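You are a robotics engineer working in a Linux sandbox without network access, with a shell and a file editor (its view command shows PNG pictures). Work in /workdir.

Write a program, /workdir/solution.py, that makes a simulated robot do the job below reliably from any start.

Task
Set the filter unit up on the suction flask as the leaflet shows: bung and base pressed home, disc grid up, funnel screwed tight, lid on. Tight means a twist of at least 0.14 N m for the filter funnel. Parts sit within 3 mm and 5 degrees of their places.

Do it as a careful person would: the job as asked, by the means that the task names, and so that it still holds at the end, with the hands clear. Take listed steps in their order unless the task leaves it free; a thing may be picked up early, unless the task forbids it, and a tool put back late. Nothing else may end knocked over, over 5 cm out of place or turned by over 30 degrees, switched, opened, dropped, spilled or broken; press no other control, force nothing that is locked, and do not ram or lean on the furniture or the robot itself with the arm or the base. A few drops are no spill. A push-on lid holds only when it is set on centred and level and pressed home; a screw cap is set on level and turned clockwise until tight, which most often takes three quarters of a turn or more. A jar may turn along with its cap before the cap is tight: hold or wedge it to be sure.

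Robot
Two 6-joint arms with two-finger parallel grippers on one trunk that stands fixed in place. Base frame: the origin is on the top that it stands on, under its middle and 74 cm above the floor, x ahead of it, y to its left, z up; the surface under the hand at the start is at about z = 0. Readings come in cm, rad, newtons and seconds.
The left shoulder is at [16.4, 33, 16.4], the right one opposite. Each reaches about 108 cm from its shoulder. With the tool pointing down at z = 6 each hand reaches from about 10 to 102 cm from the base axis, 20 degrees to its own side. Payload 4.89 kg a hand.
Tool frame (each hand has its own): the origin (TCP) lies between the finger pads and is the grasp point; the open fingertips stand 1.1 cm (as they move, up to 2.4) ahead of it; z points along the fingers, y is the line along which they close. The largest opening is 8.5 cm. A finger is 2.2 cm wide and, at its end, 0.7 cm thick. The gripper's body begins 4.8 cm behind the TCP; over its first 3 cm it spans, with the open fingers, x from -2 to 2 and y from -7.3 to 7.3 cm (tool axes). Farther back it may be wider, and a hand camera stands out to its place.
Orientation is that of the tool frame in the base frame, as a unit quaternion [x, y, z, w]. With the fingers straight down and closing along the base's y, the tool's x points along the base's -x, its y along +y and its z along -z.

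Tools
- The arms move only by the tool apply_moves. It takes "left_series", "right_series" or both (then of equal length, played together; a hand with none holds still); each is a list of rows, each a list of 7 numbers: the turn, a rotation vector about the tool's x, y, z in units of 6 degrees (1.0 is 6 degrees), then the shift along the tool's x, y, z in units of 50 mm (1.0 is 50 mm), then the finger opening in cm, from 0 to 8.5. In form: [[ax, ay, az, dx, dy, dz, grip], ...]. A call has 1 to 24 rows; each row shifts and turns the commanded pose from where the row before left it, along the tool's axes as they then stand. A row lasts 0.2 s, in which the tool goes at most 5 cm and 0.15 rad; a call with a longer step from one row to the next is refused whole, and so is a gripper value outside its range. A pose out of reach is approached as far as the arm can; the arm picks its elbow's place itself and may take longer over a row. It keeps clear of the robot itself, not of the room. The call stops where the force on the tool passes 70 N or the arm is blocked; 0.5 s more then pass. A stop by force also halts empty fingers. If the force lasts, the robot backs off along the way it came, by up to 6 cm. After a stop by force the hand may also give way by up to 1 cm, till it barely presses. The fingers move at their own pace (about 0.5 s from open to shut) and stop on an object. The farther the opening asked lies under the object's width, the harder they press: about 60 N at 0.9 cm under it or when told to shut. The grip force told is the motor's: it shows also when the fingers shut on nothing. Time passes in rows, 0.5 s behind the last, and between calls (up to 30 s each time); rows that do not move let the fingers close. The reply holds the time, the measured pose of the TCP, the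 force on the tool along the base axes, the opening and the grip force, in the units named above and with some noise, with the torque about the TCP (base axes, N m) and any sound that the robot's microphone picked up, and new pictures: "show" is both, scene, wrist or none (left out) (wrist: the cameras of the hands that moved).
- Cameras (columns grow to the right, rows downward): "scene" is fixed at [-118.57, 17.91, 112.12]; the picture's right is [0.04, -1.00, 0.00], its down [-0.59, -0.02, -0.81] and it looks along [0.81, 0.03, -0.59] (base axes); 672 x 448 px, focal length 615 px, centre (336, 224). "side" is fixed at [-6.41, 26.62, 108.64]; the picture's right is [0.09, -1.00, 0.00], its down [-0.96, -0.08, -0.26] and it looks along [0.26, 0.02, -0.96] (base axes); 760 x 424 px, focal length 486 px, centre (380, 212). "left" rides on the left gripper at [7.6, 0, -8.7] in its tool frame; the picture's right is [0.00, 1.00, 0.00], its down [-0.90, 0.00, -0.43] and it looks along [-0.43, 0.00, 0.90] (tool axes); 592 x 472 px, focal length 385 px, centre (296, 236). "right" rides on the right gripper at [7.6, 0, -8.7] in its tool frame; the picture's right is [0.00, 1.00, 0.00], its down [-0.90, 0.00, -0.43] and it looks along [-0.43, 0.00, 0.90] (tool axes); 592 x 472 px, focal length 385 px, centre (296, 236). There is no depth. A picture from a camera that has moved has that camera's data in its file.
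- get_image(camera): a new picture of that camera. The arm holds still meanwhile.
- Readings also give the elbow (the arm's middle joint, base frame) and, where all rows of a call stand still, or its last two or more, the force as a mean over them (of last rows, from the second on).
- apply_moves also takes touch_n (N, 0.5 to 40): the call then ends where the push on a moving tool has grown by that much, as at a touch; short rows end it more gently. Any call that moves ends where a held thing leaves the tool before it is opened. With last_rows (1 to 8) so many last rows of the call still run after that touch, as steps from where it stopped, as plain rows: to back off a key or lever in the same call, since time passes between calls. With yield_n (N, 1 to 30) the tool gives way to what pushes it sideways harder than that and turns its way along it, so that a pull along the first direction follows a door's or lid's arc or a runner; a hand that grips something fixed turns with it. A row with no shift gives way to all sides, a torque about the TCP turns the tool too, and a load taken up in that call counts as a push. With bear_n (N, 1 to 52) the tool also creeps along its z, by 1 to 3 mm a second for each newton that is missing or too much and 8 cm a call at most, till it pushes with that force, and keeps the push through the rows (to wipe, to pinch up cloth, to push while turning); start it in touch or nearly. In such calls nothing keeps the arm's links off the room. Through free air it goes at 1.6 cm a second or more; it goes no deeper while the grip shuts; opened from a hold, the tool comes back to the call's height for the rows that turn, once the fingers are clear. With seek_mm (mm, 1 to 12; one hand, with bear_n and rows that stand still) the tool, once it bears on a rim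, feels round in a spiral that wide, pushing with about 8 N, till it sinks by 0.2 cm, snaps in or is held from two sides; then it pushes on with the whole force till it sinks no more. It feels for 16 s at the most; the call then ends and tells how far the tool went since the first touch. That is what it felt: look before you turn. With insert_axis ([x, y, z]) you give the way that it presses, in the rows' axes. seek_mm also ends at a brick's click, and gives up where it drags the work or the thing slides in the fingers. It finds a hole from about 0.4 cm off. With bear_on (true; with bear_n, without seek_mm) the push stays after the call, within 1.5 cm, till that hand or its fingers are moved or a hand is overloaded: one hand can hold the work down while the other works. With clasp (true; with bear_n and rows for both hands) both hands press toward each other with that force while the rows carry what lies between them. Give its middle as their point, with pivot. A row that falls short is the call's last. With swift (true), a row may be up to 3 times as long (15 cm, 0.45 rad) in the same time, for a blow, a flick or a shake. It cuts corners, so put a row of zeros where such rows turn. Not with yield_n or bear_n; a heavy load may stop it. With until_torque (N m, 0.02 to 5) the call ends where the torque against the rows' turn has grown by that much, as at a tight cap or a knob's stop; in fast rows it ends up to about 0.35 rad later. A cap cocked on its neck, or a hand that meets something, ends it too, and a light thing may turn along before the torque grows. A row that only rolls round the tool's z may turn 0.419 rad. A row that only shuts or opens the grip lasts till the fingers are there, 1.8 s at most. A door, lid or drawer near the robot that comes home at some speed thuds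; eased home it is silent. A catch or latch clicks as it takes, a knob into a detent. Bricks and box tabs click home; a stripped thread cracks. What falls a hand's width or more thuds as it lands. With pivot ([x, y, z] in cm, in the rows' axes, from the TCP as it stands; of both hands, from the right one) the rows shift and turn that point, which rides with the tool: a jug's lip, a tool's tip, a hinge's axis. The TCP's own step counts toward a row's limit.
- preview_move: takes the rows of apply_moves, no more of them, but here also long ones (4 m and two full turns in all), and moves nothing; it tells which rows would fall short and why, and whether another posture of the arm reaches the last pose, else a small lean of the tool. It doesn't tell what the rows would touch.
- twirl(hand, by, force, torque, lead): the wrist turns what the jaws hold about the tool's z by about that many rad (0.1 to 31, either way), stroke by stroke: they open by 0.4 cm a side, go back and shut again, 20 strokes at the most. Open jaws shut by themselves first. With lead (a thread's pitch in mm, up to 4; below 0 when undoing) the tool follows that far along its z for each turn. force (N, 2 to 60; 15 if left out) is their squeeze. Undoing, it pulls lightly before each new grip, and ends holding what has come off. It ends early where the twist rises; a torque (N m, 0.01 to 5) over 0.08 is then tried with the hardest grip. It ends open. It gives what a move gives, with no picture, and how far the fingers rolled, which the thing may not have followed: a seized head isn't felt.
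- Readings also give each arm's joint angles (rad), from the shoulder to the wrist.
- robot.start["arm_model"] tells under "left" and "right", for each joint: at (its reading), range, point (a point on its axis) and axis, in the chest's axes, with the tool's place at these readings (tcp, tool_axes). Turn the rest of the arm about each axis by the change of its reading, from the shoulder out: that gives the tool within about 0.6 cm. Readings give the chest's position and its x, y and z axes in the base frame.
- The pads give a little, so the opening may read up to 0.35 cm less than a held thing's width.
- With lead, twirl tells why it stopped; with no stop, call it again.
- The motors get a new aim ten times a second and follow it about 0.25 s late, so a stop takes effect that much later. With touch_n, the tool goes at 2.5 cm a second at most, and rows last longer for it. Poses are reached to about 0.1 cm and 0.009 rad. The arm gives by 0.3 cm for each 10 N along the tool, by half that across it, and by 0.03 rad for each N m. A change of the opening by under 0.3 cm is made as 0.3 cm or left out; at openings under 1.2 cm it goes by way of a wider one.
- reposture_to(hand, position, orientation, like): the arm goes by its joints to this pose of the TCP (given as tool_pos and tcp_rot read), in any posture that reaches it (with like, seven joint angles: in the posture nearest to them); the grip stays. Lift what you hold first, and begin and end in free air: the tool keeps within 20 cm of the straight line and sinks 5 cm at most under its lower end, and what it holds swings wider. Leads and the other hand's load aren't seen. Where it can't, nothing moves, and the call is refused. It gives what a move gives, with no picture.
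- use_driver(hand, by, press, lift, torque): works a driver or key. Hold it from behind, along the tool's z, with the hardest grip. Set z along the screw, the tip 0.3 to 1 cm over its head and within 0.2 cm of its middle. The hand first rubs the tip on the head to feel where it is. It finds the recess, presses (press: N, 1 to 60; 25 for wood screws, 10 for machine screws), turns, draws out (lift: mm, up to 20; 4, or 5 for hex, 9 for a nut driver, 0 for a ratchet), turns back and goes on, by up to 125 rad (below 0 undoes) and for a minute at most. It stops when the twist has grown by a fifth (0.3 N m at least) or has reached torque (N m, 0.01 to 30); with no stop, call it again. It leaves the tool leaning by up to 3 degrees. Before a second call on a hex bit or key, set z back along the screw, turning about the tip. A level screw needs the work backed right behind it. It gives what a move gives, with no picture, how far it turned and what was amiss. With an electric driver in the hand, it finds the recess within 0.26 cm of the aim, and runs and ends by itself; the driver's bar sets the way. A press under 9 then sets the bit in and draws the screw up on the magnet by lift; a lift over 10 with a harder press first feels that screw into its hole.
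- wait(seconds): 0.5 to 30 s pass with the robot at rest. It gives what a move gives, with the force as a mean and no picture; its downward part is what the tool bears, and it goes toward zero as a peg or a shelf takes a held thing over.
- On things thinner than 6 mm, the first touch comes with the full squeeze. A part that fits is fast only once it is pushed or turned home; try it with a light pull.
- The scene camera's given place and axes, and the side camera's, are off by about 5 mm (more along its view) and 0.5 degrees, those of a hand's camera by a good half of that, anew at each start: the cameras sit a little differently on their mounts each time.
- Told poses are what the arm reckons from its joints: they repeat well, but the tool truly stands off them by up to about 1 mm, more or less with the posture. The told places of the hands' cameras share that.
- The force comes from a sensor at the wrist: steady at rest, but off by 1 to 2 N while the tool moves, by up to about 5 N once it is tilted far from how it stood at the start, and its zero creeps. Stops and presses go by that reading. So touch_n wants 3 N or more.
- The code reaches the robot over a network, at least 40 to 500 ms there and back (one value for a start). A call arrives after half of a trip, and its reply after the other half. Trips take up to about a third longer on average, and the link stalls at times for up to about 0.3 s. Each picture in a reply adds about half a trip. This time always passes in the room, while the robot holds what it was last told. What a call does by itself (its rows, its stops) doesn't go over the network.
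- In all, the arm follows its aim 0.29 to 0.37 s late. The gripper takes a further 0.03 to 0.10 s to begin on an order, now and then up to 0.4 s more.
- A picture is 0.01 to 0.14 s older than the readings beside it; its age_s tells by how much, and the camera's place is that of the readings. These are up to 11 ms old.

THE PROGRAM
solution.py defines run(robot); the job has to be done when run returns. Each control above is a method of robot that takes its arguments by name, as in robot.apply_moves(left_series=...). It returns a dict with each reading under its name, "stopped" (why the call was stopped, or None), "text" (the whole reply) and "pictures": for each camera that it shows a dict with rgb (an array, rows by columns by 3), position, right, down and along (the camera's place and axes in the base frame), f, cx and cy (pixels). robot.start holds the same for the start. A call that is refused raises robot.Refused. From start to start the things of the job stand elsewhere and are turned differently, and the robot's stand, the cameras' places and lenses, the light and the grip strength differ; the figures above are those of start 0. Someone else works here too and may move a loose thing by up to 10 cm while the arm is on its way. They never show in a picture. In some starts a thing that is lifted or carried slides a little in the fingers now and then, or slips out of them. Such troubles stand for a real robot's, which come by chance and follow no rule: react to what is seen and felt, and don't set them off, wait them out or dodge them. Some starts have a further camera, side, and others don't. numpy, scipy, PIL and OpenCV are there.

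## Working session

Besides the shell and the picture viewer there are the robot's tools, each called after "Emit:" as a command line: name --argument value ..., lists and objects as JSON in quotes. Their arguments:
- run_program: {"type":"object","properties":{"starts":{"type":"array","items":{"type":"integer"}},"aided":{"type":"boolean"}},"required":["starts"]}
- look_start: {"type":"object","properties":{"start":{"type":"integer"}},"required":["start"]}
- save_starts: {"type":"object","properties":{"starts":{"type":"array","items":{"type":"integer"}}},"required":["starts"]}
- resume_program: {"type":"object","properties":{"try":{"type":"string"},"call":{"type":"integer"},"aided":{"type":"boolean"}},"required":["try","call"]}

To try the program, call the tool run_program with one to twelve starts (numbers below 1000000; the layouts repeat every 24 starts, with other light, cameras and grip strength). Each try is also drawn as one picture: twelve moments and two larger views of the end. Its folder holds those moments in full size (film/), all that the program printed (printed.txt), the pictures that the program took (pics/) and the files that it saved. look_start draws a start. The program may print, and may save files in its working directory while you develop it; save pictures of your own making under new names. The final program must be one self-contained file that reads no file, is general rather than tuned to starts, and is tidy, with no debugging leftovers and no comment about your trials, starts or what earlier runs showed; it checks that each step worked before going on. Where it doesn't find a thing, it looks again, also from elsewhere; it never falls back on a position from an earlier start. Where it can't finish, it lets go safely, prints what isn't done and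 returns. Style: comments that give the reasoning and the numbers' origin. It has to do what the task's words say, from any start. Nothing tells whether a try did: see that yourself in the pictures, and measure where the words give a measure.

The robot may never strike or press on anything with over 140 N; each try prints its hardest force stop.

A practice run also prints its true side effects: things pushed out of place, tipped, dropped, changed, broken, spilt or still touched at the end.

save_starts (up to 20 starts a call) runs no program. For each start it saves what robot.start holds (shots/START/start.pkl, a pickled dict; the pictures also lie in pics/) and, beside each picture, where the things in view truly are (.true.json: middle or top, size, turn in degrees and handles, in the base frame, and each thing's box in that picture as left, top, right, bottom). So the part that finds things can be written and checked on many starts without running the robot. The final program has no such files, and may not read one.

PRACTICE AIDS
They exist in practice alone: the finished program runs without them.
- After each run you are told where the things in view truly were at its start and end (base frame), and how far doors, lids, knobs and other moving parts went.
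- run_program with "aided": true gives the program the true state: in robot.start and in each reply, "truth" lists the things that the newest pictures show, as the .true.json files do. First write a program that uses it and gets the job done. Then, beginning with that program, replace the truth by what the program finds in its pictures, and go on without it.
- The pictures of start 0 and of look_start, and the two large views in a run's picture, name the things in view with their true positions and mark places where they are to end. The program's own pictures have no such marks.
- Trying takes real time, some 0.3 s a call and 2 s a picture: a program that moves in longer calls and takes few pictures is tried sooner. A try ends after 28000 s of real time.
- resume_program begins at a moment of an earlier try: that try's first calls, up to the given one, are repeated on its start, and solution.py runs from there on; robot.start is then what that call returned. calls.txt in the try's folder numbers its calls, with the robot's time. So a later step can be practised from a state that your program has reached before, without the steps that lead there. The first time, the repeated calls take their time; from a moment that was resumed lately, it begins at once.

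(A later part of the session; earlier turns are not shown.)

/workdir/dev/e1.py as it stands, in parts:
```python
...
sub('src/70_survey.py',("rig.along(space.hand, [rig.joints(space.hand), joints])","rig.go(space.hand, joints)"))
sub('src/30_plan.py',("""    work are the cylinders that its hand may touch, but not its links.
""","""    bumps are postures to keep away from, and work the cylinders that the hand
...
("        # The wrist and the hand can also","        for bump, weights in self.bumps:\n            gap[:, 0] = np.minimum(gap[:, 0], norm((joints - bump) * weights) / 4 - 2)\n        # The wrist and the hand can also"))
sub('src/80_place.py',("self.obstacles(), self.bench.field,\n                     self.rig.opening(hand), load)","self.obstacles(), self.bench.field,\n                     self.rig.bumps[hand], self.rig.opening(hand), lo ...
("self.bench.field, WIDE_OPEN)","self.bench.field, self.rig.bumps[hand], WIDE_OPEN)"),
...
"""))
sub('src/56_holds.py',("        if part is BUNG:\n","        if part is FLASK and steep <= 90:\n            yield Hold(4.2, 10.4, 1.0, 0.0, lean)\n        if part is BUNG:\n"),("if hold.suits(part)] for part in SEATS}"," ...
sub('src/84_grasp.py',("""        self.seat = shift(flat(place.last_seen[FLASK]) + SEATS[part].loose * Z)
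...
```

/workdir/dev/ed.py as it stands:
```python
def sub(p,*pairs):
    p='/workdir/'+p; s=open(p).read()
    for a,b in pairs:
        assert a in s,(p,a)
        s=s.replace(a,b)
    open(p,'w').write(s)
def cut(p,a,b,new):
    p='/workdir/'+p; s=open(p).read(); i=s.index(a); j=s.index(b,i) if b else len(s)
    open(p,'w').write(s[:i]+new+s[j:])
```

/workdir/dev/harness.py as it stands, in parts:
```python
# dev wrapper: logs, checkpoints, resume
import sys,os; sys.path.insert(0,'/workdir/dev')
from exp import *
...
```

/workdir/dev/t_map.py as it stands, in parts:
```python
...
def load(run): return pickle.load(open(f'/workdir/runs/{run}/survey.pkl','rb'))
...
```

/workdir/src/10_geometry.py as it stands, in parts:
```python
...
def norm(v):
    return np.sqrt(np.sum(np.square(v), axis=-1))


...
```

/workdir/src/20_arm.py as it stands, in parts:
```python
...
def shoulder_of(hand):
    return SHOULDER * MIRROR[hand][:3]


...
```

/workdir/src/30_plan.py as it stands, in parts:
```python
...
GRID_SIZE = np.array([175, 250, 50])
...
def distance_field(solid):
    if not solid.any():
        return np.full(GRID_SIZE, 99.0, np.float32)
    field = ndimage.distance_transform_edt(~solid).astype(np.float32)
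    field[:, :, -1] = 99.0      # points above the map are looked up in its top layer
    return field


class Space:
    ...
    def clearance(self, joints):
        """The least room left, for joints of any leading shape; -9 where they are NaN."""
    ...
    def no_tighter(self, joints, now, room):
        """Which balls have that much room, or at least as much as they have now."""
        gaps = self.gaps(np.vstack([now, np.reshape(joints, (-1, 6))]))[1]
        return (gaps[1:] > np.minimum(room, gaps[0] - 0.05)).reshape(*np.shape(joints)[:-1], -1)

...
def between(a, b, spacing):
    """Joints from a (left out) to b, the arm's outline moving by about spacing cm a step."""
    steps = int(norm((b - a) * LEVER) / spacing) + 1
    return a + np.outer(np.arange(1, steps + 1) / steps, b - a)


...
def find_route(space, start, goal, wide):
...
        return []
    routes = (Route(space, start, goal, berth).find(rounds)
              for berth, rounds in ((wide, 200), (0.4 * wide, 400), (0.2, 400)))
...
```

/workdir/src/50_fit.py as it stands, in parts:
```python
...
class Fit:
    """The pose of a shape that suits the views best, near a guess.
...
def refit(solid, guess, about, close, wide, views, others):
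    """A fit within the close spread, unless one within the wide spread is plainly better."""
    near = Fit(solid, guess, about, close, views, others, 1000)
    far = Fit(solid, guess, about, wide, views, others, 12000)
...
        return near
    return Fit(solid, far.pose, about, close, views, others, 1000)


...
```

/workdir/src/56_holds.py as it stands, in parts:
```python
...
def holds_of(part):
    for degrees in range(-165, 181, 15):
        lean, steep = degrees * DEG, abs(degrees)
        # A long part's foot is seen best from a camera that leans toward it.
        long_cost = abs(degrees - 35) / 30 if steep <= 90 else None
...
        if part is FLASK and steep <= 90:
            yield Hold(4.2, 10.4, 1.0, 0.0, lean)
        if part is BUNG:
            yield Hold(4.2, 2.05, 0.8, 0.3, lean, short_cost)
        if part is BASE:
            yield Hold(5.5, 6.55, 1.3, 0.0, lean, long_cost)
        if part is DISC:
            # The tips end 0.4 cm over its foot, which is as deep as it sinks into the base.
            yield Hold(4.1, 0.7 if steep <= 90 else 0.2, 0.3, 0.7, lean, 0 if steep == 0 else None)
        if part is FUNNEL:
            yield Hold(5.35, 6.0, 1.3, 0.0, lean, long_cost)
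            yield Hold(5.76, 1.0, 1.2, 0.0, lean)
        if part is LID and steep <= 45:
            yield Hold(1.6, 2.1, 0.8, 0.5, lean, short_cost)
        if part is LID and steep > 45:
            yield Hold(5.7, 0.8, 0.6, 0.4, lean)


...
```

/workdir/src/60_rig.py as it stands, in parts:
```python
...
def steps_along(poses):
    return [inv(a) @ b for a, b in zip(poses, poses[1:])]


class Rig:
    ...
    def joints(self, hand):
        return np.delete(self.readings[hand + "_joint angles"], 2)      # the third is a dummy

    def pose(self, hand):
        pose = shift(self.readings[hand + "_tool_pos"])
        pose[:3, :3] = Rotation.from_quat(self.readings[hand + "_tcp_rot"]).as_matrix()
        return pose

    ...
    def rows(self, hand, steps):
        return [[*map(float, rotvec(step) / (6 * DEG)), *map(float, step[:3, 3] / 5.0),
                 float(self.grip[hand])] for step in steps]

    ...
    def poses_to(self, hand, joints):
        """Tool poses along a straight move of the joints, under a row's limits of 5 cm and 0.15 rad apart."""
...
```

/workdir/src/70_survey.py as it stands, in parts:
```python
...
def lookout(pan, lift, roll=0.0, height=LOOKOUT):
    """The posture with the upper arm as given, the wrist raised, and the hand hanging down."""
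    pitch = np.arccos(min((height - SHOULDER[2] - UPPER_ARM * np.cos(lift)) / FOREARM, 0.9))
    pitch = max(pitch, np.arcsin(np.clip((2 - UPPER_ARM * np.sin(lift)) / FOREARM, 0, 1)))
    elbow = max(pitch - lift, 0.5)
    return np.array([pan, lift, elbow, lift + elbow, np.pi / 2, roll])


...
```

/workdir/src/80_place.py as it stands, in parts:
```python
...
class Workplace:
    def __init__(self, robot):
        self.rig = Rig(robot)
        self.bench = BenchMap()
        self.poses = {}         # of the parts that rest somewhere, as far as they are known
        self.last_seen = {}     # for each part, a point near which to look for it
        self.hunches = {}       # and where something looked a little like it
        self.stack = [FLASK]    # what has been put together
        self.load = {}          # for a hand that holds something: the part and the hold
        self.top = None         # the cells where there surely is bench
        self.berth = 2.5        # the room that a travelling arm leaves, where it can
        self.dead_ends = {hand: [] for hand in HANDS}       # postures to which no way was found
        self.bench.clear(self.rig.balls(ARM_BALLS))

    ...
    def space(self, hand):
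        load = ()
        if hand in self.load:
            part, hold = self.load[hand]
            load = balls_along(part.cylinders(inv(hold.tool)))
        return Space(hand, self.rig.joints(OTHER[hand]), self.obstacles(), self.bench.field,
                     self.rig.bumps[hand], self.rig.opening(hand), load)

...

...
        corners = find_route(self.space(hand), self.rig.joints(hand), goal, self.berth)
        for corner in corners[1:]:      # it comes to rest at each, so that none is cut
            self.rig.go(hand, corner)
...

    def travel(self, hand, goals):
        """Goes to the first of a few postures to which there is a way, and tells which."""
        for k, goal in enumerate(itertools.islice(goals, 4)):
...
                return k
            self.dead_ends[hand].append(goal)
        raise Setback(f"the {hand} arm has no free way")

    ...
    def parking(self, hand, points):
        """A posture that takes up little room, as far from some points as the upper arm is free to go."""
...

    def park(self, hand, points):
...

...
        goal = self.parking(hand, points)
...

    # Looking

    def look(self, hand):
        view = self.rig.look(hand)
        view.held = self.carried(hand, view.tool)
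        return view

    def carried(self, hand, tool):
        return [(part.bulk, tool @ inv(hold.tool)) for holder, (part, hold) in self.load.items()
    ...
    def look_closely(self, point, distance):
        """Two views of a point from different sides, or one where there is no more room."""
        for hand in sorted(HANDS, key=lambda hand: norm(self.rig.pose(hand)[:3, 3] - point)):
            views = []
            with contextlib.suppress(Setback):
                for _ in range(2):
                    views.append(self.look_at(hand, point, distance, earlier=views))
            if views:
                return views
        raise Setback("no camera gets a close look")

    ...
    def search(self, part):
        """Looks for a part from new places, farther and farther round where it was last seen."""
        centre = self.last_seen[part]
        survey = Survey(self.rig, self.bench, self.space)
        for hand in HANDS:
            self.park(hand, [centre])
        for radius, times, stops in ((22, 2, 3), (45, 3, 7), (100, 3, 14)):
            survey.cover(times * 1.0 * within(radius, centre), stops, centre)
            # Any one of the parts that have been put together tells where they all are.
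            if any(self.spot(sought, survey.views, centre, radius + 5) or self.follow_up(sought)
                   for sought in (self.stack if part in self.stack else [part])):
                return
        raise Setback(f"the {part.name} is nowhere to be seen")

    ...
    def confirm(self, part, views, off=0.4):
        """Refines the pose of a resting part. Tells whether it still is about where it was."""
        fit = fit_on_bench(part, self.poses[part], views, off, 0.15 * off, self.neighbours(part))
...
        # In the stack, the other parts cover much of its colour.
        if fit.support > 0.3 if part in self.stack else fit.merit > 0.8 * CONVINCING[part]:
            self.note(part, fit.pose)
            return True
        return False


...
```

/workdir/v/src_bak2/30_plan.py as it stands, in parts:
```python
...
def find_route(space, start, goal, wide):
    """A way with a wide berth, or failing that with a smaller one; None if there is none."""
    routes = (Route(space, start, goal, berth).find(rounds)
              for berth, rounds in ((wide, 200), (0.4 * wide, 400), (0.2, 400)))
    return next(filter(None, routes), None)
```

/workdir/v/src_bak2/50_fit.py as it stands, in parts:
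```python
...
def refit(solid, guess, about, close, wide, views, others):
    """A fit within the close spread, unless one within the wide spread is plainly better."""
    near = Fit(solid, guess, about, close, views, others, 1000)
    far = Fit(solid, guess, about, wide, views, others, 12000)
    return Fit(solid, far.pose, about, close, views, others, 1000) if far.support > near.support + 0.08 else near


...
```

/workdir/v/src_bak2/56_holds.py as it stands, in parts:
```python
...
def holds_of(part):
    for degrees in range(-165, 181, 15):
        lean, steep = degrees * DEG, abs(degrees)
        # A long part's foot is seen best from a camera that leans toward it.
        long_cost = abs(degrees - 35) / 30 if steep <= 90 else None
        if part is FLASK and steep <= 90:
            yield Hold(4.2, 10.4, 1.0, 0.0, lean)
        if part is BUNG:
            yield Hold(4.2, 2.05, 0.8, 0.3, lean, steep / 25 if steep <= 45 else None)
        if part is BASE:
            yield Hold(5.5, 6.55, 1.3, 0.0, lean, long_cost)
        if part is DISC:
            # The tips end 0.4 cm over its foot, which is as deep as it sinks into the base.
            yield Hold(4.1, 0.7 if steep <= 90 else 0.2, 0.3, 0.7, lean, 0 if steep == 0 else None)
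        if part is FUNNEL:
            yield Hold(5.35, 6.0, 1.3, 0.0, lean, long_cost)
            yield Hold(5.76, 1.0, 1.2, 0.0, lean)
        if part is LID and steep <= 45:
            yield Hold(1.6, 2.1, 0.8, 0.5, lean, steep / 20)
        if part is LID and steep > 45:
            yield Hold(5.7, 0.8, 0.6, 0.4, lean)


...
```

View /workdir/v/m.png

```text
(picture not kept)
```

```bash
cd /workdir; python3 - <<'E'
import sys; sys.path.insert(0,'/workdir/dev')
from ed import *
sub('src/80_place.py',('''        # In the stack, the other parts cover much of its colour.
''','''        if fit.count < 30 and any(view.held for view in views):
            return True     # it is hidden by what the hand carries, so the last sight of it stands
        # In the stack, the other parts cover much of its colour.
'''))
cut('src/80_place.py','    def park(self, hand, points):','    # Looking','''    def park(self, hand, points):
        """Takes an arm out of the way as far as it can. The other one may have to make way for that."""
        if not self.retreat(hand, points) and self.retreat(OTHER[hand], [shoulder_of(hand)]):
            self.retreat(hand, points)

    def retreat(self, hand, points):
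        goal = self.parking(hand, points)
        return norm(goal - self.rig.joints(hand)) < 0.05 or self.reach(hand, goal)

''')
cut('src/80_place.py','    def travel(self, hand, goals):','            self.dead_ends','''    def reach(self, hand, goal):
        """Goes to a posture, if there is a way."""
        corners = find_route(self.space(hand), self.rig.joints(hand), goal, self.berth)
        for corner in corners[1:]:      # it comes to rest at each, so that none is cut
            self.rig.go(hand, corner)
        return bool(corners)

    def travel(self, hand, goals):
        """Goes to the first of a few postures to which there is a way, and tells which."""
        for k, goal in enumerate(itertools.islice(goals, 4)):
            if self.reach(hand, goal):
                return k
''')
sub('src/80_place.py',('''            with contextlib.suppress(Setback):
                self.park(hand, [centre])
''','''            self.park(hand, [centre])
'''))
sub('src/30_plan.py',('''smaller one; None if there is none."""
''','''smaller one; empty if there is none."""
    if not space.no_tighter(goal, start, -0.5)[:len(ARM_BALLS)].all():
        return []
'''),("    return next(filter(None, routes), None)","    return next(filter(None, routes), [])"))
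sub('src/50_fit.py',("    return Fit(solid, far.pose, about, close, views, others, 1000) if far.support > near.support + 0.08 else near",
"    if far.support < near.support + 0.06 + 5 / max(far.count, 20):\n        return near\n    return Fit(solid, far.pose, about, close, views, others, 1000)"))
sub('src/56_holds.py',("lean, steep / 25 if steep <= 45 else None)","lean, short_cost)"),("lean, steep / 20)","lean, short_cost)"),
("        if part is FLASK and","        # A short one hides its seat from a camera that leans the other way.\n        short_cost = max(degrees / 25, -degrees / 12) if steep <= 45 else None\n        if part is FLASK and"))
sub('src/30_plan.py',("    if not space.no_tighter(goal, start, -0.5)[:len(ARM_BALLS)].all():","    if not space.no_tighter(goal, start, -0.5).all():"))
E
cat > solution.py <<'E'
import sys,re; sys.path.insert(0,'/workdir/dev')
from ck import *
def run(robot):
    pl=Workplace(robot); rig=pl.rig; pl.bench.field=distance_field(np.zeros(GRID_SIZE,bool)); rng=np.random.default_rng(0); D=[]
    for h in HANDS:
        now=rig.joints(h); rig.go(h,lookout(*now[[0,1,5]]))
    for h in HANDS:
        sp=pl.space(h); n=0
        while n<500:
            q=rng.uniform([-.3,-.9,.3,-.5,.6,-3],[2.3,.9,2.2,2.5,2.5,3]); cl=sp.clearance(q)
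            if not 0<cl<9: continue
            P=rig.poses_to(h,q); P=[rig.pose(h)]+[P[k] for k in np.linspace(0,len(P)-1,4).astype(int)[1:]]
            if sp.clearance(between(rig.joints(h),q,4)).min()<0: continue
            try: t=robot.preview_move(**{h+'_series':rig.rows(h,steps_along(P))})['text']
            except robot.Refused: continue
            n+=1; D.append((h,q,cl,t,rig.joints(OTHER[h])))
    pickle.dump(D,open('prev.pkl','wb'))
E
```

```text
(no output)
```

Emit:
run_program --starts '[9,4]' --aided true

```text
start 9: the program ran to its end; ended at 392 s after 1002 calls; force stops 0; side effects: none; picture: runs/041_start9/film.png
truly, at the start (base frame, cm): suction flask middle [38.8, -27.0, 5.5], turned -143.0 degrees; filter disc middle [24.4, -21.8, 0.5], turned 85.0 degrees; funnel lid middle [20.5, -38.6, 1.3], turned -18.0 degrees; silicone bung middle [39.4, -42.6, 1.4], turned 98.0 degrees; filter base middle [25.9, -4.8, 2.8], turned 110.0 degrees; filter funnel middle [29.6, -58.5, 2.8], turned -108.0 degrees; filter leaflet middle [51.2, -4.1, 13.3], turned -52.0 degrees; green oxygen sensor middle [61.2, -62.6, 4.3], turned -45.0 degrees
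truly, at the end (base frame, cm): suction flask middle [38.8, -27.0, 5.5], turned -143.0 degrees; filter disc middle [24.4, -21.8, 0.5], turned 85.0 degrees; funnel lid middle [20.5, -38.6, 1.3], turned -18.0 degrees; silicone bung middle [39.4, -42.6, 1.4], turned 98.0 degrees; filter base middle [25.9, -4.8, 2.8], turned 110.0 degrees; filter funnel middle [29.6, -58.5, 2.8], turned -108.0 degrees

start 4: the program ran to its end; ended at 78 s after 1002 calls; force stops 0; side effects: none; picture: runs/041_start4/film.png
truly, at the start (base frame, cm): suction flask middle [69.6, 62.3, 5.5], turned -127.0 degrees; filter disc middle [52.0, 51.8, 0.5], turned 40.0 degrees; funnel lid middle [65.7, 28.3, 1.3], turned -75.0 degrees; silicone bung middle [63.7, 44.4, 1.4], turned -69.0 degrees; filter base middle [55.4, 17.6, 2.8], turned -116.0 degrees; filter funnel middle [37.8, 38.8, 2.8], turned -20.0 degrees; filter leaflet middle [38.3, 69.3, 13.3], turned 41.0 degrees
truly, at the end (base frame, cm): suction flask middle [69.6, 62.3, 5.5], turned -127.0 degrees; filter disc middle [52.0, 51.8, 0.5], turned 40.0 degrees; funnel lid middle [65.7, 28.3, 1.3], turned -75.0 degrees; silicone bung middle [63.7, 44.4, 1.4], turned -69.0 degrees; filter base middle [55.4, 17.6, 2.8], turned -116.0 degrees; filter funnel middle [37.8, 38.8, 2.8], turned -20.0 degrees; filter leaflet middle [38.3, 69.3, 13.3], turned 41.0 degrees
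```

```bash
cd /workdir && cp dev/stub.py solution.py && cat dev/stub.py && wc -l src/*.py
```

```text
import sys; sys.path.insert(0,'/workdir/dev')
import harness
def run(robot): harness.main(robot,setbacks=4)
   121 src/10_geometry.py
   188 src/20_arm.py
   217 src/30_plan.py
   234 src/40_view.py
   206 src/50_fit.py
    64 src/52_parts.py
   179 src/54_find.py
    79 src/56_holds.py
   133 src/60_rig.py
   126 src/70_survey.py
   267 src/80_place.py
   174 src/84_grasp.py
   449 src/90_job.py
  2437 total
```

```bash
cd /workdir && cat src/20_arm.py src/30_plan.py
```

```text
# ---------------------------------------------------------------------------
# The arms. Link lengths and joint ranges are those of robot.start["arm_model"].
# The formulas are the right arm's; the left arm is its mirror image.
# ---------------------------------------------------------------------------

SHOULDER = np.array([6.0, -42.0, 16.4])     # where the first two joint axes meet
UPPER_ARM, FOREARM, WRIST_LINK, TOOL_LINK = 42.5, 39.2, 10.0, 24.2
UPPER_SIDE, FORE_SIDE, WRIST_SIDE = 13.8, 0.7, 13.4     # offsets along the shoulder axis
UPPER_GIRTH = 8.1       # how far from its axis the upper arm touches things
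JOINT_LOW = np.array([-2.967, -1.658, 0.035, -1.152, -2.967, -3.054])
JOINT_HIGH = np.array([2.967, 1.955, 2.862, 4.765, 2.967, 3.054])
# Plans keep off the joints' ends, and off the stretched elbow and wrist,
# where a small step of the tool needs a large one of the joints.
PLAN_LOW = np.maximum(JOINT_LOW + 0.05, [-9, -9, 0.3, -9, 0.25, -9])
PLAN_HIGH = JOINT_HIGH - [0.05, 0.05, 0.04, 0.05, 0.1, 0.05]
MIRROR = {"right": np.array([1.0, 1.0, 1.0, 1.0]), "left": np.array([1.0, -1.0, 1.0, 1.0])}
# About how many cm the arm's outline moves for one rad of each joint.
LEVER = np.array([70.0, 70.0, 55.0, 30.0, 27.0, 12.0])
WIDE_OPEN = 8.5

# The robot's fixed members, as its cameras show them: the mast's foot, plate
# and leaning pole, and each arm's foot and column.
MAST = [cylinder([0, 0, 0], [0, 0, 9], 5.8),
        cylinder([4, 0, 8], [4, 0, 11], 4.5),
        cylinder([-3, 0, 8], [-3, 0, 11], 4.2),
        cylinder([-8, 0, 8], [-8, 0, 12], 4.4),
        cylinder([0, 0, 10], [-30, 0, 130], 3.4)]
COLUMN = {hand: [cylinder([6, y, 0], [6, y, 4], 7.6),
                 cylinder([6, y, 4], [6, y, 8], 7.0),
                 cylinder([6, y, 8], [6, y, 23.3], 6.1)]
          for hand, y in (("left", 42), ("right", -42))}


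def mirrored(hand, poses):
    return poses * MIRROR[hand][:, None] * MIRROR[hand]


def shoulder_of(hand):
    return SHOULDER * MIRROR[hand][:3]


def links(hand, joints):
    """For each row of joints: the shoulder's place and the links' directions.

    In order: shoulder, shoulder axis, upper arm, across the upper arm,
    forearm, wrist link, and the tool's x, y and z. Any point of the arm is a
    weighted sum of these nine vectors.
    """
    q = np.atleast_2d(joints)[:, :, None]
    out = np.cos(q[:, 0]) * X + np.sin(q[:, 0]) * Y
    side = np.cos(q[:, 0]) * Y - np.sin(q[:, 0]) * X

    def leaning(a):
        return np.sin(a) * out + np.cos(a) * Z

    pitch = q[:, 1] + q[:, 2] - q[:, 3]
    wrist, down = leaning(pitch + np.pi / 2), leaning(pitch + np.pi)
    z = down * np.sin(q[:, 4]) + side * np.cos(q[:, 4])
    across = down * np.cos(q[:, 4]) - side * np.sin(q[:, 4])
    x = -wrist * np.cos(q[:, 5]) - across * np.sin(q[:, 5])
    y = (wrist * np.sin(q[:, 5]) - across * np.cos(q[:, 5])) * MIRROR[hand][1]
    return np.stack([SHOULDER + 0 * out, side, leaning(q[:, 1]), leaning(q[:, 1] + np.pi / 2),
                     leaning(q[:, 1] + q[:, 2]), wrist, x, y, z], 1) * MIRROR[hand][:3]


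def on_tool(x, y, z):
    """The weights for links() of a point of the tool frame."""
    return [1, WRIST_SIDE, UPPER_ARM, 0, FOREARM, WRIST_LINK, x, y, TOOL_LINK + z]


def tool_poses(hand, joints):
    vectors = links(hand, joints)
    poses = np.tile(np.eye(4), (len(vectors), 1, 1))
    poses[:, :3, :3] = vectors[:, 6:].transpose(0, 2, 1)
    poses[:, :3, 3] = np.array(on_tool(0, 0, 0)) @ vectors
    return poses


def joints_for(hand, poses):
    """Joints for the tool poses, with the elbow up and the wrist unflipped; NaN out of reach."""
    shape = np.shape(poses)[:-2]
    poses = mirrored(hand, np.reshape(poses, (-1, 4, 4)))
    x, z = poses[:, :3, 0], poses[:, :3, 2]
    centre = poses[:, :3, 3] - TOOL_LINK * z - SHOULDER
    with np.errstate(invalid="ignore", divide="ignore"):
        pan = np.arctan2(centre[:, 1], centre[:, 0]) - np.arcsin(WRIST_SIDE / norm(centre[:, :2]))
        out = np.c_[np.cos(pan), np.sin(pan), 0 * pan]
        side = np.cross(Z, out)
        wrist = unit(np.cross(z, side))
        end = centre - WRIST_LINK * wrist
        far, high = np.sum(end * out, 1), end[:, 2]
        elbow = np.arccos((far ** 2 + high ** 2 - UPPER_ARM ** 2 - FOREARM ** 2)
                          / (2 * UPPER_ARM * FOREARM))
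        lift = np.arctan2(far, high) - np.arctan2(FOREARM * np.sin(elbow),
                                                  UPPER_ARM + FOREARM * np.cos(elbow))
        pitch = np.arctan2(-wrist[:, 2], np.sum(wrist * out, 1))
        nod = (lift + elbow - pitch - JOINT_LOW[3]) % (2 * np.pi) + JOINT_LOW[3]
        roll = np.arctan2(-np.sum(x * np.cross(z, wrist), 1), -np.sum(x * wrist, 1))
        q = np.c_[pan, lift, elbow, nod, angle(z, side), roll]
        q[~np.all((q >= PLAN_LOW) & (q <= PLAN_HIGH), 1)] = np.nan
    return q.reshape(shape + (6,))


def fingertip(opening):
    """How far the tips stand ahead of the TCP: 1.1 cm open, 2.4 shut, on links of 5.7 cm."""
    return np.sqrt(5.7 ** 2 - (opening / 2 - 0.55) ** 2) - 3.24


def on_links(side, upper, across=0, fore=0, wrist=0):
    """The weights for links() of a point of the arm."""
    return [1, side, upper, across, fore, wrist, 0, 0, 0]


def arm_balls(bulky):
    """Balls that cover the links: weights for links(), and radius.

    The slim ones are the arm as the cameras show it. Things are touched sooner
    than that: the bulky ones are the arm as it is measured by touch.
    """
    balls = [on_links(s, 0) + [7.0 if bulky else 6.2] for s in (5, 8, 11)]
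    if bulky:
        balls += [on_links(UPPER_SIDE, u) + [UPPER_GIRTH] for u in np.linspace(-0.6, UPPER_ARM, 13)]
        balls += [on_links(UPPER_SIDE, 38) + [10.3]]    # the controller keeps this much free round the elbow
    else:
        balls += [on_links(18.6, 3.8 * np.cos(a), 3.8 * np.sin(a)) + [2.7] for a in circle(8)]
        balls += [on_links(UPPER_SIDE, u) + [5.0 if 10 < u < 33 else 6.2] for u in np.linspace(0, UPPER_ARM, 11)]
    balls += [on_links(s, UPPER_ARM) + [r] for s, r in ((15.5, 7), (11, 6.3), (7, 6.3), (2.5, 6))]
    balls += [on_links(FORE_SIDE, UPPER_ARM, fore=f) + [5.3 if bulky or f < 9 else 4.4]
              for f in np.linspace(0, FOREARM, 11)[1:-1]]
    balls += [on_links(FORE_SIDE, UPPER_ARM, fore=FOREARM - 0.5) + [6.0 if bulky else 4.4]]
    balls += [on_links(s, UPPER_ARM, fore=FOREARM) + [4.5] for s in (-1.8, 2, 6, 10)]
    balls += [on_links(WRIST_SIDE, UPPER_ARM, fore=FOREARM, wrist=w) + [4.8 if bulky else 4.5]
              for w in (-2, 2, 6)]
    balls += [on_tool(0, 0, z) + [4.3] for z in (-27, -23.5, -20, -16, -12.5)]
    return np.array(balls)


ARM_BALLS, SEEN_BALLS = arm_balls(True), arm_balls(False)
FIRST_OF_FOREARM = int(np.argmax(ARM_BALLS[:, 4] != 0))
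FIRST_OF_WRIST = int(np.argmax(ARM_BALLS[:, 4] > FOREARM - 1))
HOUSING = int(np.argmin(ARM_BALLS[:, 2]))      # the ball round the upper arm's root
BEYOND_SHOULDER = int(np.argmax(ARM_BALLS[:, 2] > 13))
# The hand camera, its bracket, and the box on the gripper's other side.
CAMERA_BALLS = np.array([[8.2, 0, -9.9, 2.3], [5, 0, -11.5, 1.6],
                         [-4.5, 0, -9.5, 2.2], [-4.5, 0, -11, 2.2]])


def gripper_balls(opening):
    """Balls (x, y, z, radius) in the tool frame that cover the palm, knuckles and fingers."""
    half, tip = opening / 2, fingertip(opening)
    balls = [[0, 0, -7.4, 2.7]]
    for s in (-1, 1):
        balls += [[0, s * 2.8, -8.3, 2.4],
                  [0, s * (5.3 + 0.2 * half), -6.2 - 0.5 * half, 2.1],
                  [0, s * (3.7 + 0.6 * half), tip - 6.8, 2.1]]
        for x in (-1, 1):
            balls += [[0.9 * x, s * (half + 2.2), tip - 4.8, 1.3],
                      [0.9 * x, s * (half + 0.8), tip - 4.5, 1.1],
                      [0.85 * x, s * (half + 0.33), tip - 0.3, 0.38]]
            balls += [[0.5 * x, s * (half + 0.7), tip - back, 0.75] for back in (1.2, 2.2, 3.2)]
    return np.array(balls)


def robot_balls(hand, joints, on_the_tool, of_the_arm=ARM_BALLS):
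    """Centres (rows of joints, balls, 3) and radii of the arm's balls and of those on its tool."""
    riding = np.tile(on_tool(0, 0, 0) + [0], (len(on_the_tool), 1))
    riding[:, 6:] += on_the_tool
    balls = np.vstack([of_the_arm, riding])
    return balls[:, :9] @ links(hand, joints), balls[:, 9]


def arm_cylinders(hand, joints):
    """An arm at rest, as an obstacle to the other one: its links with 1 cm to spare."""
    shoulder, side, upper, _, fore, wrist, x, _, z = links(hand, joints)[0]
    elbow = shoulder + UPPER_ARM * upper
    end = elbow + FOREARM * fore
    knee = end + WRIST_SIDE * side
    tcp = knee + WRIST_LINK * wrist + TOOL_LINK * z
    return [cylinder(shoulder + 1.5 * upper, shoulder + 1.5 * upper + 23 * side, 10.2),
            cylinder(shoulder + UPPER_SIDE * side, elbow + UPPER_SIDE * side, UPPER_GIRTH + 1),
            cylinder(elbow + UPPER_SIDE * side - 13 * upper, elbow + UPPER_SIDE * side + 7 * upper, 11.2),
            cylinder(elbow - 5 * side, elbow + 22 * side, 7.2),
            cylinder(elbow + FORE_SIDE * side, end + FORE_SIDE * side + 5 * fore, 6.4),
            cylinder(end - 7 * side, knee, 5.2),
            cylinder(knee - 7 * wrist, knee + WRIST_LINK * wrist, 5.2),
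            cylinder(tcp - 31 * z, tcp - 8 * z, 5.2),
            cylinder(tcp - 10 * z - 7 * x, tcp - 10 * z + 11 * x, 3.4),
            cylinder(tcp - 5 * z - 3 * x, tcp - 5 * z + 3 * x, 9.0)]
# ---------------------------------------------------------------------------
# Keeping clear of the room, and finding ways through it.
# ---------------------------------------------------------------------------

GRID_LOW = np.array([-50.0, -125.0, 0.0])   # the map has 1 cm cells and covers both arms' reach
GRID_SIZE = np.array([175, 250, 50])
STOREYS = np.arange(GRID_SIZE[2])


def cells(points):
    """The map's indices of points, given with two coordinates or with three."""
    n = points.shape[-1]
    index = np.clip(np.rint(points - GRID_LOW[:n]).astype(int), 0, GRID_SIZE[:n] - 1)
    return tuple(np.moveaxis(index, -1, 0))


def under(heights):
    return (STOREYS <= heights[:, :, None]) & (heights[:, :, None] > 0)


def distance_field(solid):
    if not solid.any():
        return np.full(GRID_SIZE, 99.0, np.float32)
    field = ndimage.distance_transform_edt(~solid).astype(np.float32)
    field[:, :, -1] = 99.0      # points above the map are looked up in its top layer
    return field


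class Space:
    """Where one arm may be, with a given finger opening and load, while the other stands still.

    bumps are postures to keep away from, and work the cylinders that the hand
    may touch, but not the links.
    """

    def __init__(self, hand, other_joints, obstacles, field, bumps, opening, load=(), work=()):
        self.hand, self.field, self.bumps, self.work = hand, field, bumps, work
        self.obstacles = np.array(MAST + COLUMN[OTHER[hand]] + obstacles
                                  + arm_cylinders(OTHER[hand], other_joints))
        self.on_the_tool = np.vstack([gripper_balls(opening), CAMERA_BALLS, np.reshape(load, (-1, 4))])
        radii = np.r_[ARM_BALLS[:, -1], self.on_the_tool[:, -1]]
        # Fingertips must come close to things, and the shoulder can't help it; the rest has no need to.
        self.keep_off = radii + np.minimum(0.7, 0.18 * radii)
        self.keep_off[:BEYOND_SHOULDER] -= 0.3
        self.keep_off_self = radii + 0.7

    def gaps(self, joints):
        """The centres of the balls, and what room each has beyond its safety margin."""
        centres = robot_balls(self.hand, joints, self.on_the_tool)[0]
        arm, wrist, hand = slice(len(ARM_BALLS)), slice(FIRST_OF_WRIST, None), slice(len(ARM_BALLS), None)
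        gap = np.minimum(centres[..., 2], distance_to_cylinders(centres, self.obstacles))
        if len(self.work):
            gap[:, arm] = np.minimum(gap[:, arm], distance_to_cylinders(centres[:, arm], self.work))
        # The map is good to about one cell.
        mapped = ndimage.map_coordinates(self.field, np.moveaxis(centres - GRID_LOW, -1, 0), order=1, mode="nearest")
        gap = np.minimum(gap, mapped - 0.8) - self.keep_off
        for bump, weights in self.bumps:
            gap[:, 0] = np.minimum(gap[:, 0], norm((joints - bump) * weights) / 4 - 2)
        shoulder, side, upper, _, fore, link = links(self.hand, joints).transpose(1, 0, 2)[:6]
        # With the wrist right over the shoulder's axis, the robot may swing round to another posture.
        ahead = np.cross(UPPER_ARM * upper + FOREARM * fore + WRIST_LINK * link, side)[:, 2] * MIRROR[self.hand][1]
        gap[:, FIRST_OF_WRIST] = np.minimum(gap[:, FIRST_OF_WRIST], ahead - 4)
        # The wrist and the hand can also meet the arm that carries them.
        # The radii are those within which preview_move refuses to bring a fingertip.
        elbow = shoulder + UPPER_ARM * upper + FORE_SIDE * side
        own = np.full_like(gap, 99.0)
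        own[:, wrist] = distance_to_cylinders(centres[:, wrist], COLUMN[self.hand]) - 1.3
        for which, start, axis, length, radius in (
                (wrist, shoulder, side, UPPER_SIDE, 8.2),
                (wrist, shoulder + UPPER_SIDE * side + 2.5 * upper, upper, 0.0, 9.7),
                (wrist, shoulder + UPPER_SIDE * side, upper, UPPER_ARM, UPPER_GIRTH),
                (wrist, shoulder + UPPER_SIDE * side + 38 * upper, upper, 0.0, 11.0),
                (hand, elbow, fore, FOREARM, 5.3),
                (hand, elbow + FOREARM * fore - 2 * side, side, 15.0, 4.4)):
            offset = centres[:, which] - start[:, None]
            along = np.clip(offset @ axis[:, :, None], 0, length)
            own[:, which] = np.minimum(own[:, which], norm(offset - along * axis[:, None]) - radius)
        return centres, np.minimum(gap, own - self.keep_off_self)

    def clearance(self, joints):
        """The least room left, for joints of any leading shape; -9 where they are NaN."""
        rows = np.reshape(joints, (-1, 6))
        result = np.full(len(rows), -9.0)
        valid = np.flatnonzero(~np.isnan(rows[:, 0]))
        for k in range(0, len(valid), 100):
            result[valid[k:k + 100]] = self.gaps(rows[valid[k:k + 100]])[1].min(1)
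        return result.reshape(np.shape(joints)[:-1])

    def no_tighter(self, joints, now, room):
        """Which balls have that much room, or at least as much as they have now."""
        gaps = self.gaps(np.vstack([now, np.reshape(joints, (-1, 6))]))[1]
        return (gaps[1:] > np.minimum(room, gaps[0] - 0.05)).reshape(*np.shape(joints)[:-1], -1)

    def rate(self, sequences, swing=(-9, 9)):
        """Joints and least clearance of each run of tool poses; -9 where it can't be followed.

        swing is the range that the first joint has to keep to.
        """
        joints = joints_for(self.hand, np.asarray(sequences))
        # A step of more than 2 rad means that a joint would have to pass its end.
        whole = ~np.isnan(joints).any((1, 2)) & ~(np.abs(np.diff(joints, axis=1)) > 2).any((1, 2))
        whole &= np.all((swing[0] <= joints[:, :, 0]) & (joints[:, :, 0] <= swing[1]), 1)
        room = np.full(len(joints), -9.0)
        room[whole] = self.clearance(joints[whole]).min(1, initial=99.0)
        return joints, room


def between(a, b, spacing):
    """Joints from a (left out) to b, the arm's outline moving by about spacing cm a step."""
    steps = int(norm((b - a) * LEVER) / spacing) + 1
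    return a + np.outer(np.arange(1, steps + 1) / steps, b - a)


class Route:
    """A search for a way between two postures, as corners with straight joint moves between."""

    def __init__(self, space, start, goal, berth):
        self.space, self.start, self.goal = space, start, goal
        self.ends, self.end_gaps = space.gaps(np.array([start, goal]))
        self.berth, self.flare = np.full(self.ends.shape[1], berth), min(0.2, 0.15 * berth)
        self.berth[:BEYOND_SHOULDER] = 0.0      # the shoulder has no way round anything
        self.random = np.random.default_rng(0)

    def allowed(self, joints):
        """Each ball keeps the whole berth, except near where it begins and ends."""
        centres, gaps = self.space.gaps(joints)
        away = norm(centres[:, None] - self.ends)
        need = np.minimum(self.berth, np.min(self.end_gaps - 0.2 + self.flare * away, axis=1))
        return bool(np.all(gaps >= need))

    def free(self, a, b):
        steps = between(a, b, 1.5)
        return self.allowed(steps[::-6]) and self.allowed(steps)

    def drawn_back(self, joints, back, up):
        pose = tool_poses(self.space.hand, joints)[0]
        return joints_for(self.space.hand, shift(up * Z) @ pose @ shift(-back * Z))

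    def over_the_top(self):
        """Straight, or else up, across and down, as low as will do."""
        if self.free(self.start, self.goal):
            return [self.start, self.goal]
        exits = []
        for end in (self.start, self.goal):
            options = [(back + up, self.drawn_back(end, back, up))
                       for back, up in ((0, 4), (5, 0), (0, 9), (5, 9), (0, 16), (0, 24), (0, 34))]
            exits.append([(0, end)] + [(cost, q) for cost, q in options
                                       if not np.isnan(q[0]) and self.free(end, q)])
        for (_, a), (_, b) in sorted(itertools.product(*exits), key=lambda p: p[0][0] + p[1][0]):
            if self.free(a, b):
                return [self.start, a, b, self.goal]
        return None

    def sample(self):
        if self.random.random() < 0.25:
            return self.random.uniform(PLAN_LOW, PLAN_HIGH)
        middle = self.start + self.random.random(6) * (self.goal - self.start)
        return np.clip(middle + self.random.normal(0, 0.5, 6), PLAN_LOW, PLAN_HIGH)

    def grow(self, tree, target):
        """Extends a tree toward target as far as is free. Gives the node where it got to."""
        nodes, parents = tree
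        last = int(np.argmin(norm((np.array(nodes) - target) * LEVER)))
        for step in between(nodes[last], target, 10.0):
            if not self.allowed(between(nodes[last], step, 1.5)):
                break
            nodes.append(step)
            parents.append(last)
            last = len(nodes) - 1
        return last

    def by_trees(self, rounds):
        """Two random trees, grown toward each other (RRT-Connect)."""
        trees = [([self.start], [-1]), ([self.goal], [-1])]
        for k in range(rounds):
            first, second = k % 2, 1 - k % 2
            tips = {first: self.grow(trees[first], self.sample())}
            meeting = trees[first][0][tips[first]]
            tips[second] = self.grow(trees[second], meeting)
            if np.allclose(trees[second][0][tips[second]], meeting):
                halves = [[], []]
                for side, node in tips.items():
                    while node >= 0:
                        halves[side].append(trees[side][0][node])
                        node = trees[side][1][node]
                return halves[0][::-1] + halves[1][1:]
        return None

    def shortened(self, corners):
        kept, at = [corners[0]], 0
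        while at < len(corners) - 1:
            at = next(k for k in range(len(corners) - 1, at, -1)
                      if k == at + 1 or self.free(corners[at], corners[k]))
            kept.append(corners[at])
        return kept

    def find(self, rounds):
        corners = self.over_the_top()
        if corners is None:
            corners = self.by_trees(rounds)
            if corners is None:
                return None
            # Cutting from either end in turn takes most of the random detours out.
            for _ in range(2):
                corners = self.shortened(corners)[::-1]
                corners = [corners[0]] + [q for a, b in zip(corners, corners[1:])
                                          for q in between(a, b, 12.0)]
        return self.shortened(corners)


def find_route(space, start, goal, wide):
    """A way with a wide berth, or failing that with a smaller one; empty if there is none."""
    if not space.no_tighter(goal, start, -0.5).all():
        return []
    routes = (Route(space, start, goal, berth).find(rounds)
              for berth, rounds in ((wide, 200), (0.4 * wide, 400), (0.2, 400)))
    return next(filter(None, routes), [])
```

```bash
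cd /workdir && cat dev/lib.py && cat > /tmp/an.py <<'E'
import sys,pickle; sys.path.insert(0,'/workdir/dev')
from lib import *
import collections
for s in (9,4):
    d=pickle.load(open(f'/workdir/runs/041_start{s}/prev.pkl','rb'))
    print(s,len(d),collections.Counter(t[3][:90] for t in d).most_common(6))
E
python3 /tmp/an.py
```

```text
import glob as _g
for _f in sorted(_g.glob('/workdir/src/*.py')):
    exec(compile(open(_f).read(),_f,'exec'),globals())
9 1000 [('every row is in reach', 978), ("right hand would fall short: row 3 (row 3: the arm would meet the robot's body; short by 1", 4), ("left hand would fall short: row 3 (row 3: the arm would meet the robot's body; short by 2.", 3), ("right hand would fall short: row 3 (row 3: the arm can't take that pose from this posture;", 3), ("right hand would fall short: row 3 (row 3: the arm would meet the robot's body; short by 9", 2), ("right hand would fall short: row 3 (row 3: the arm would meet the robot's body; short by 3", 2)]
4 1000 [('every row is in reach', 979), ("left hand would fall short: row 3 (row 3: the arm can't take that pose from this posture; ", 3), ("right hand would fall short: row 3 (row 3: the arm would meet the robot's body; short by 1", 3), ("left hand would fall short: row 3 (row 3: the arm would meet the robot's body; short by 2.", 2), ("left hand would fall short: row 3 (row 3: the arm would meet the robot's body; short by 1.", 2), ("left hand would fall short: row 3 (row 3: the arm would meet the robot's body; short by 7.", 1)]
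```

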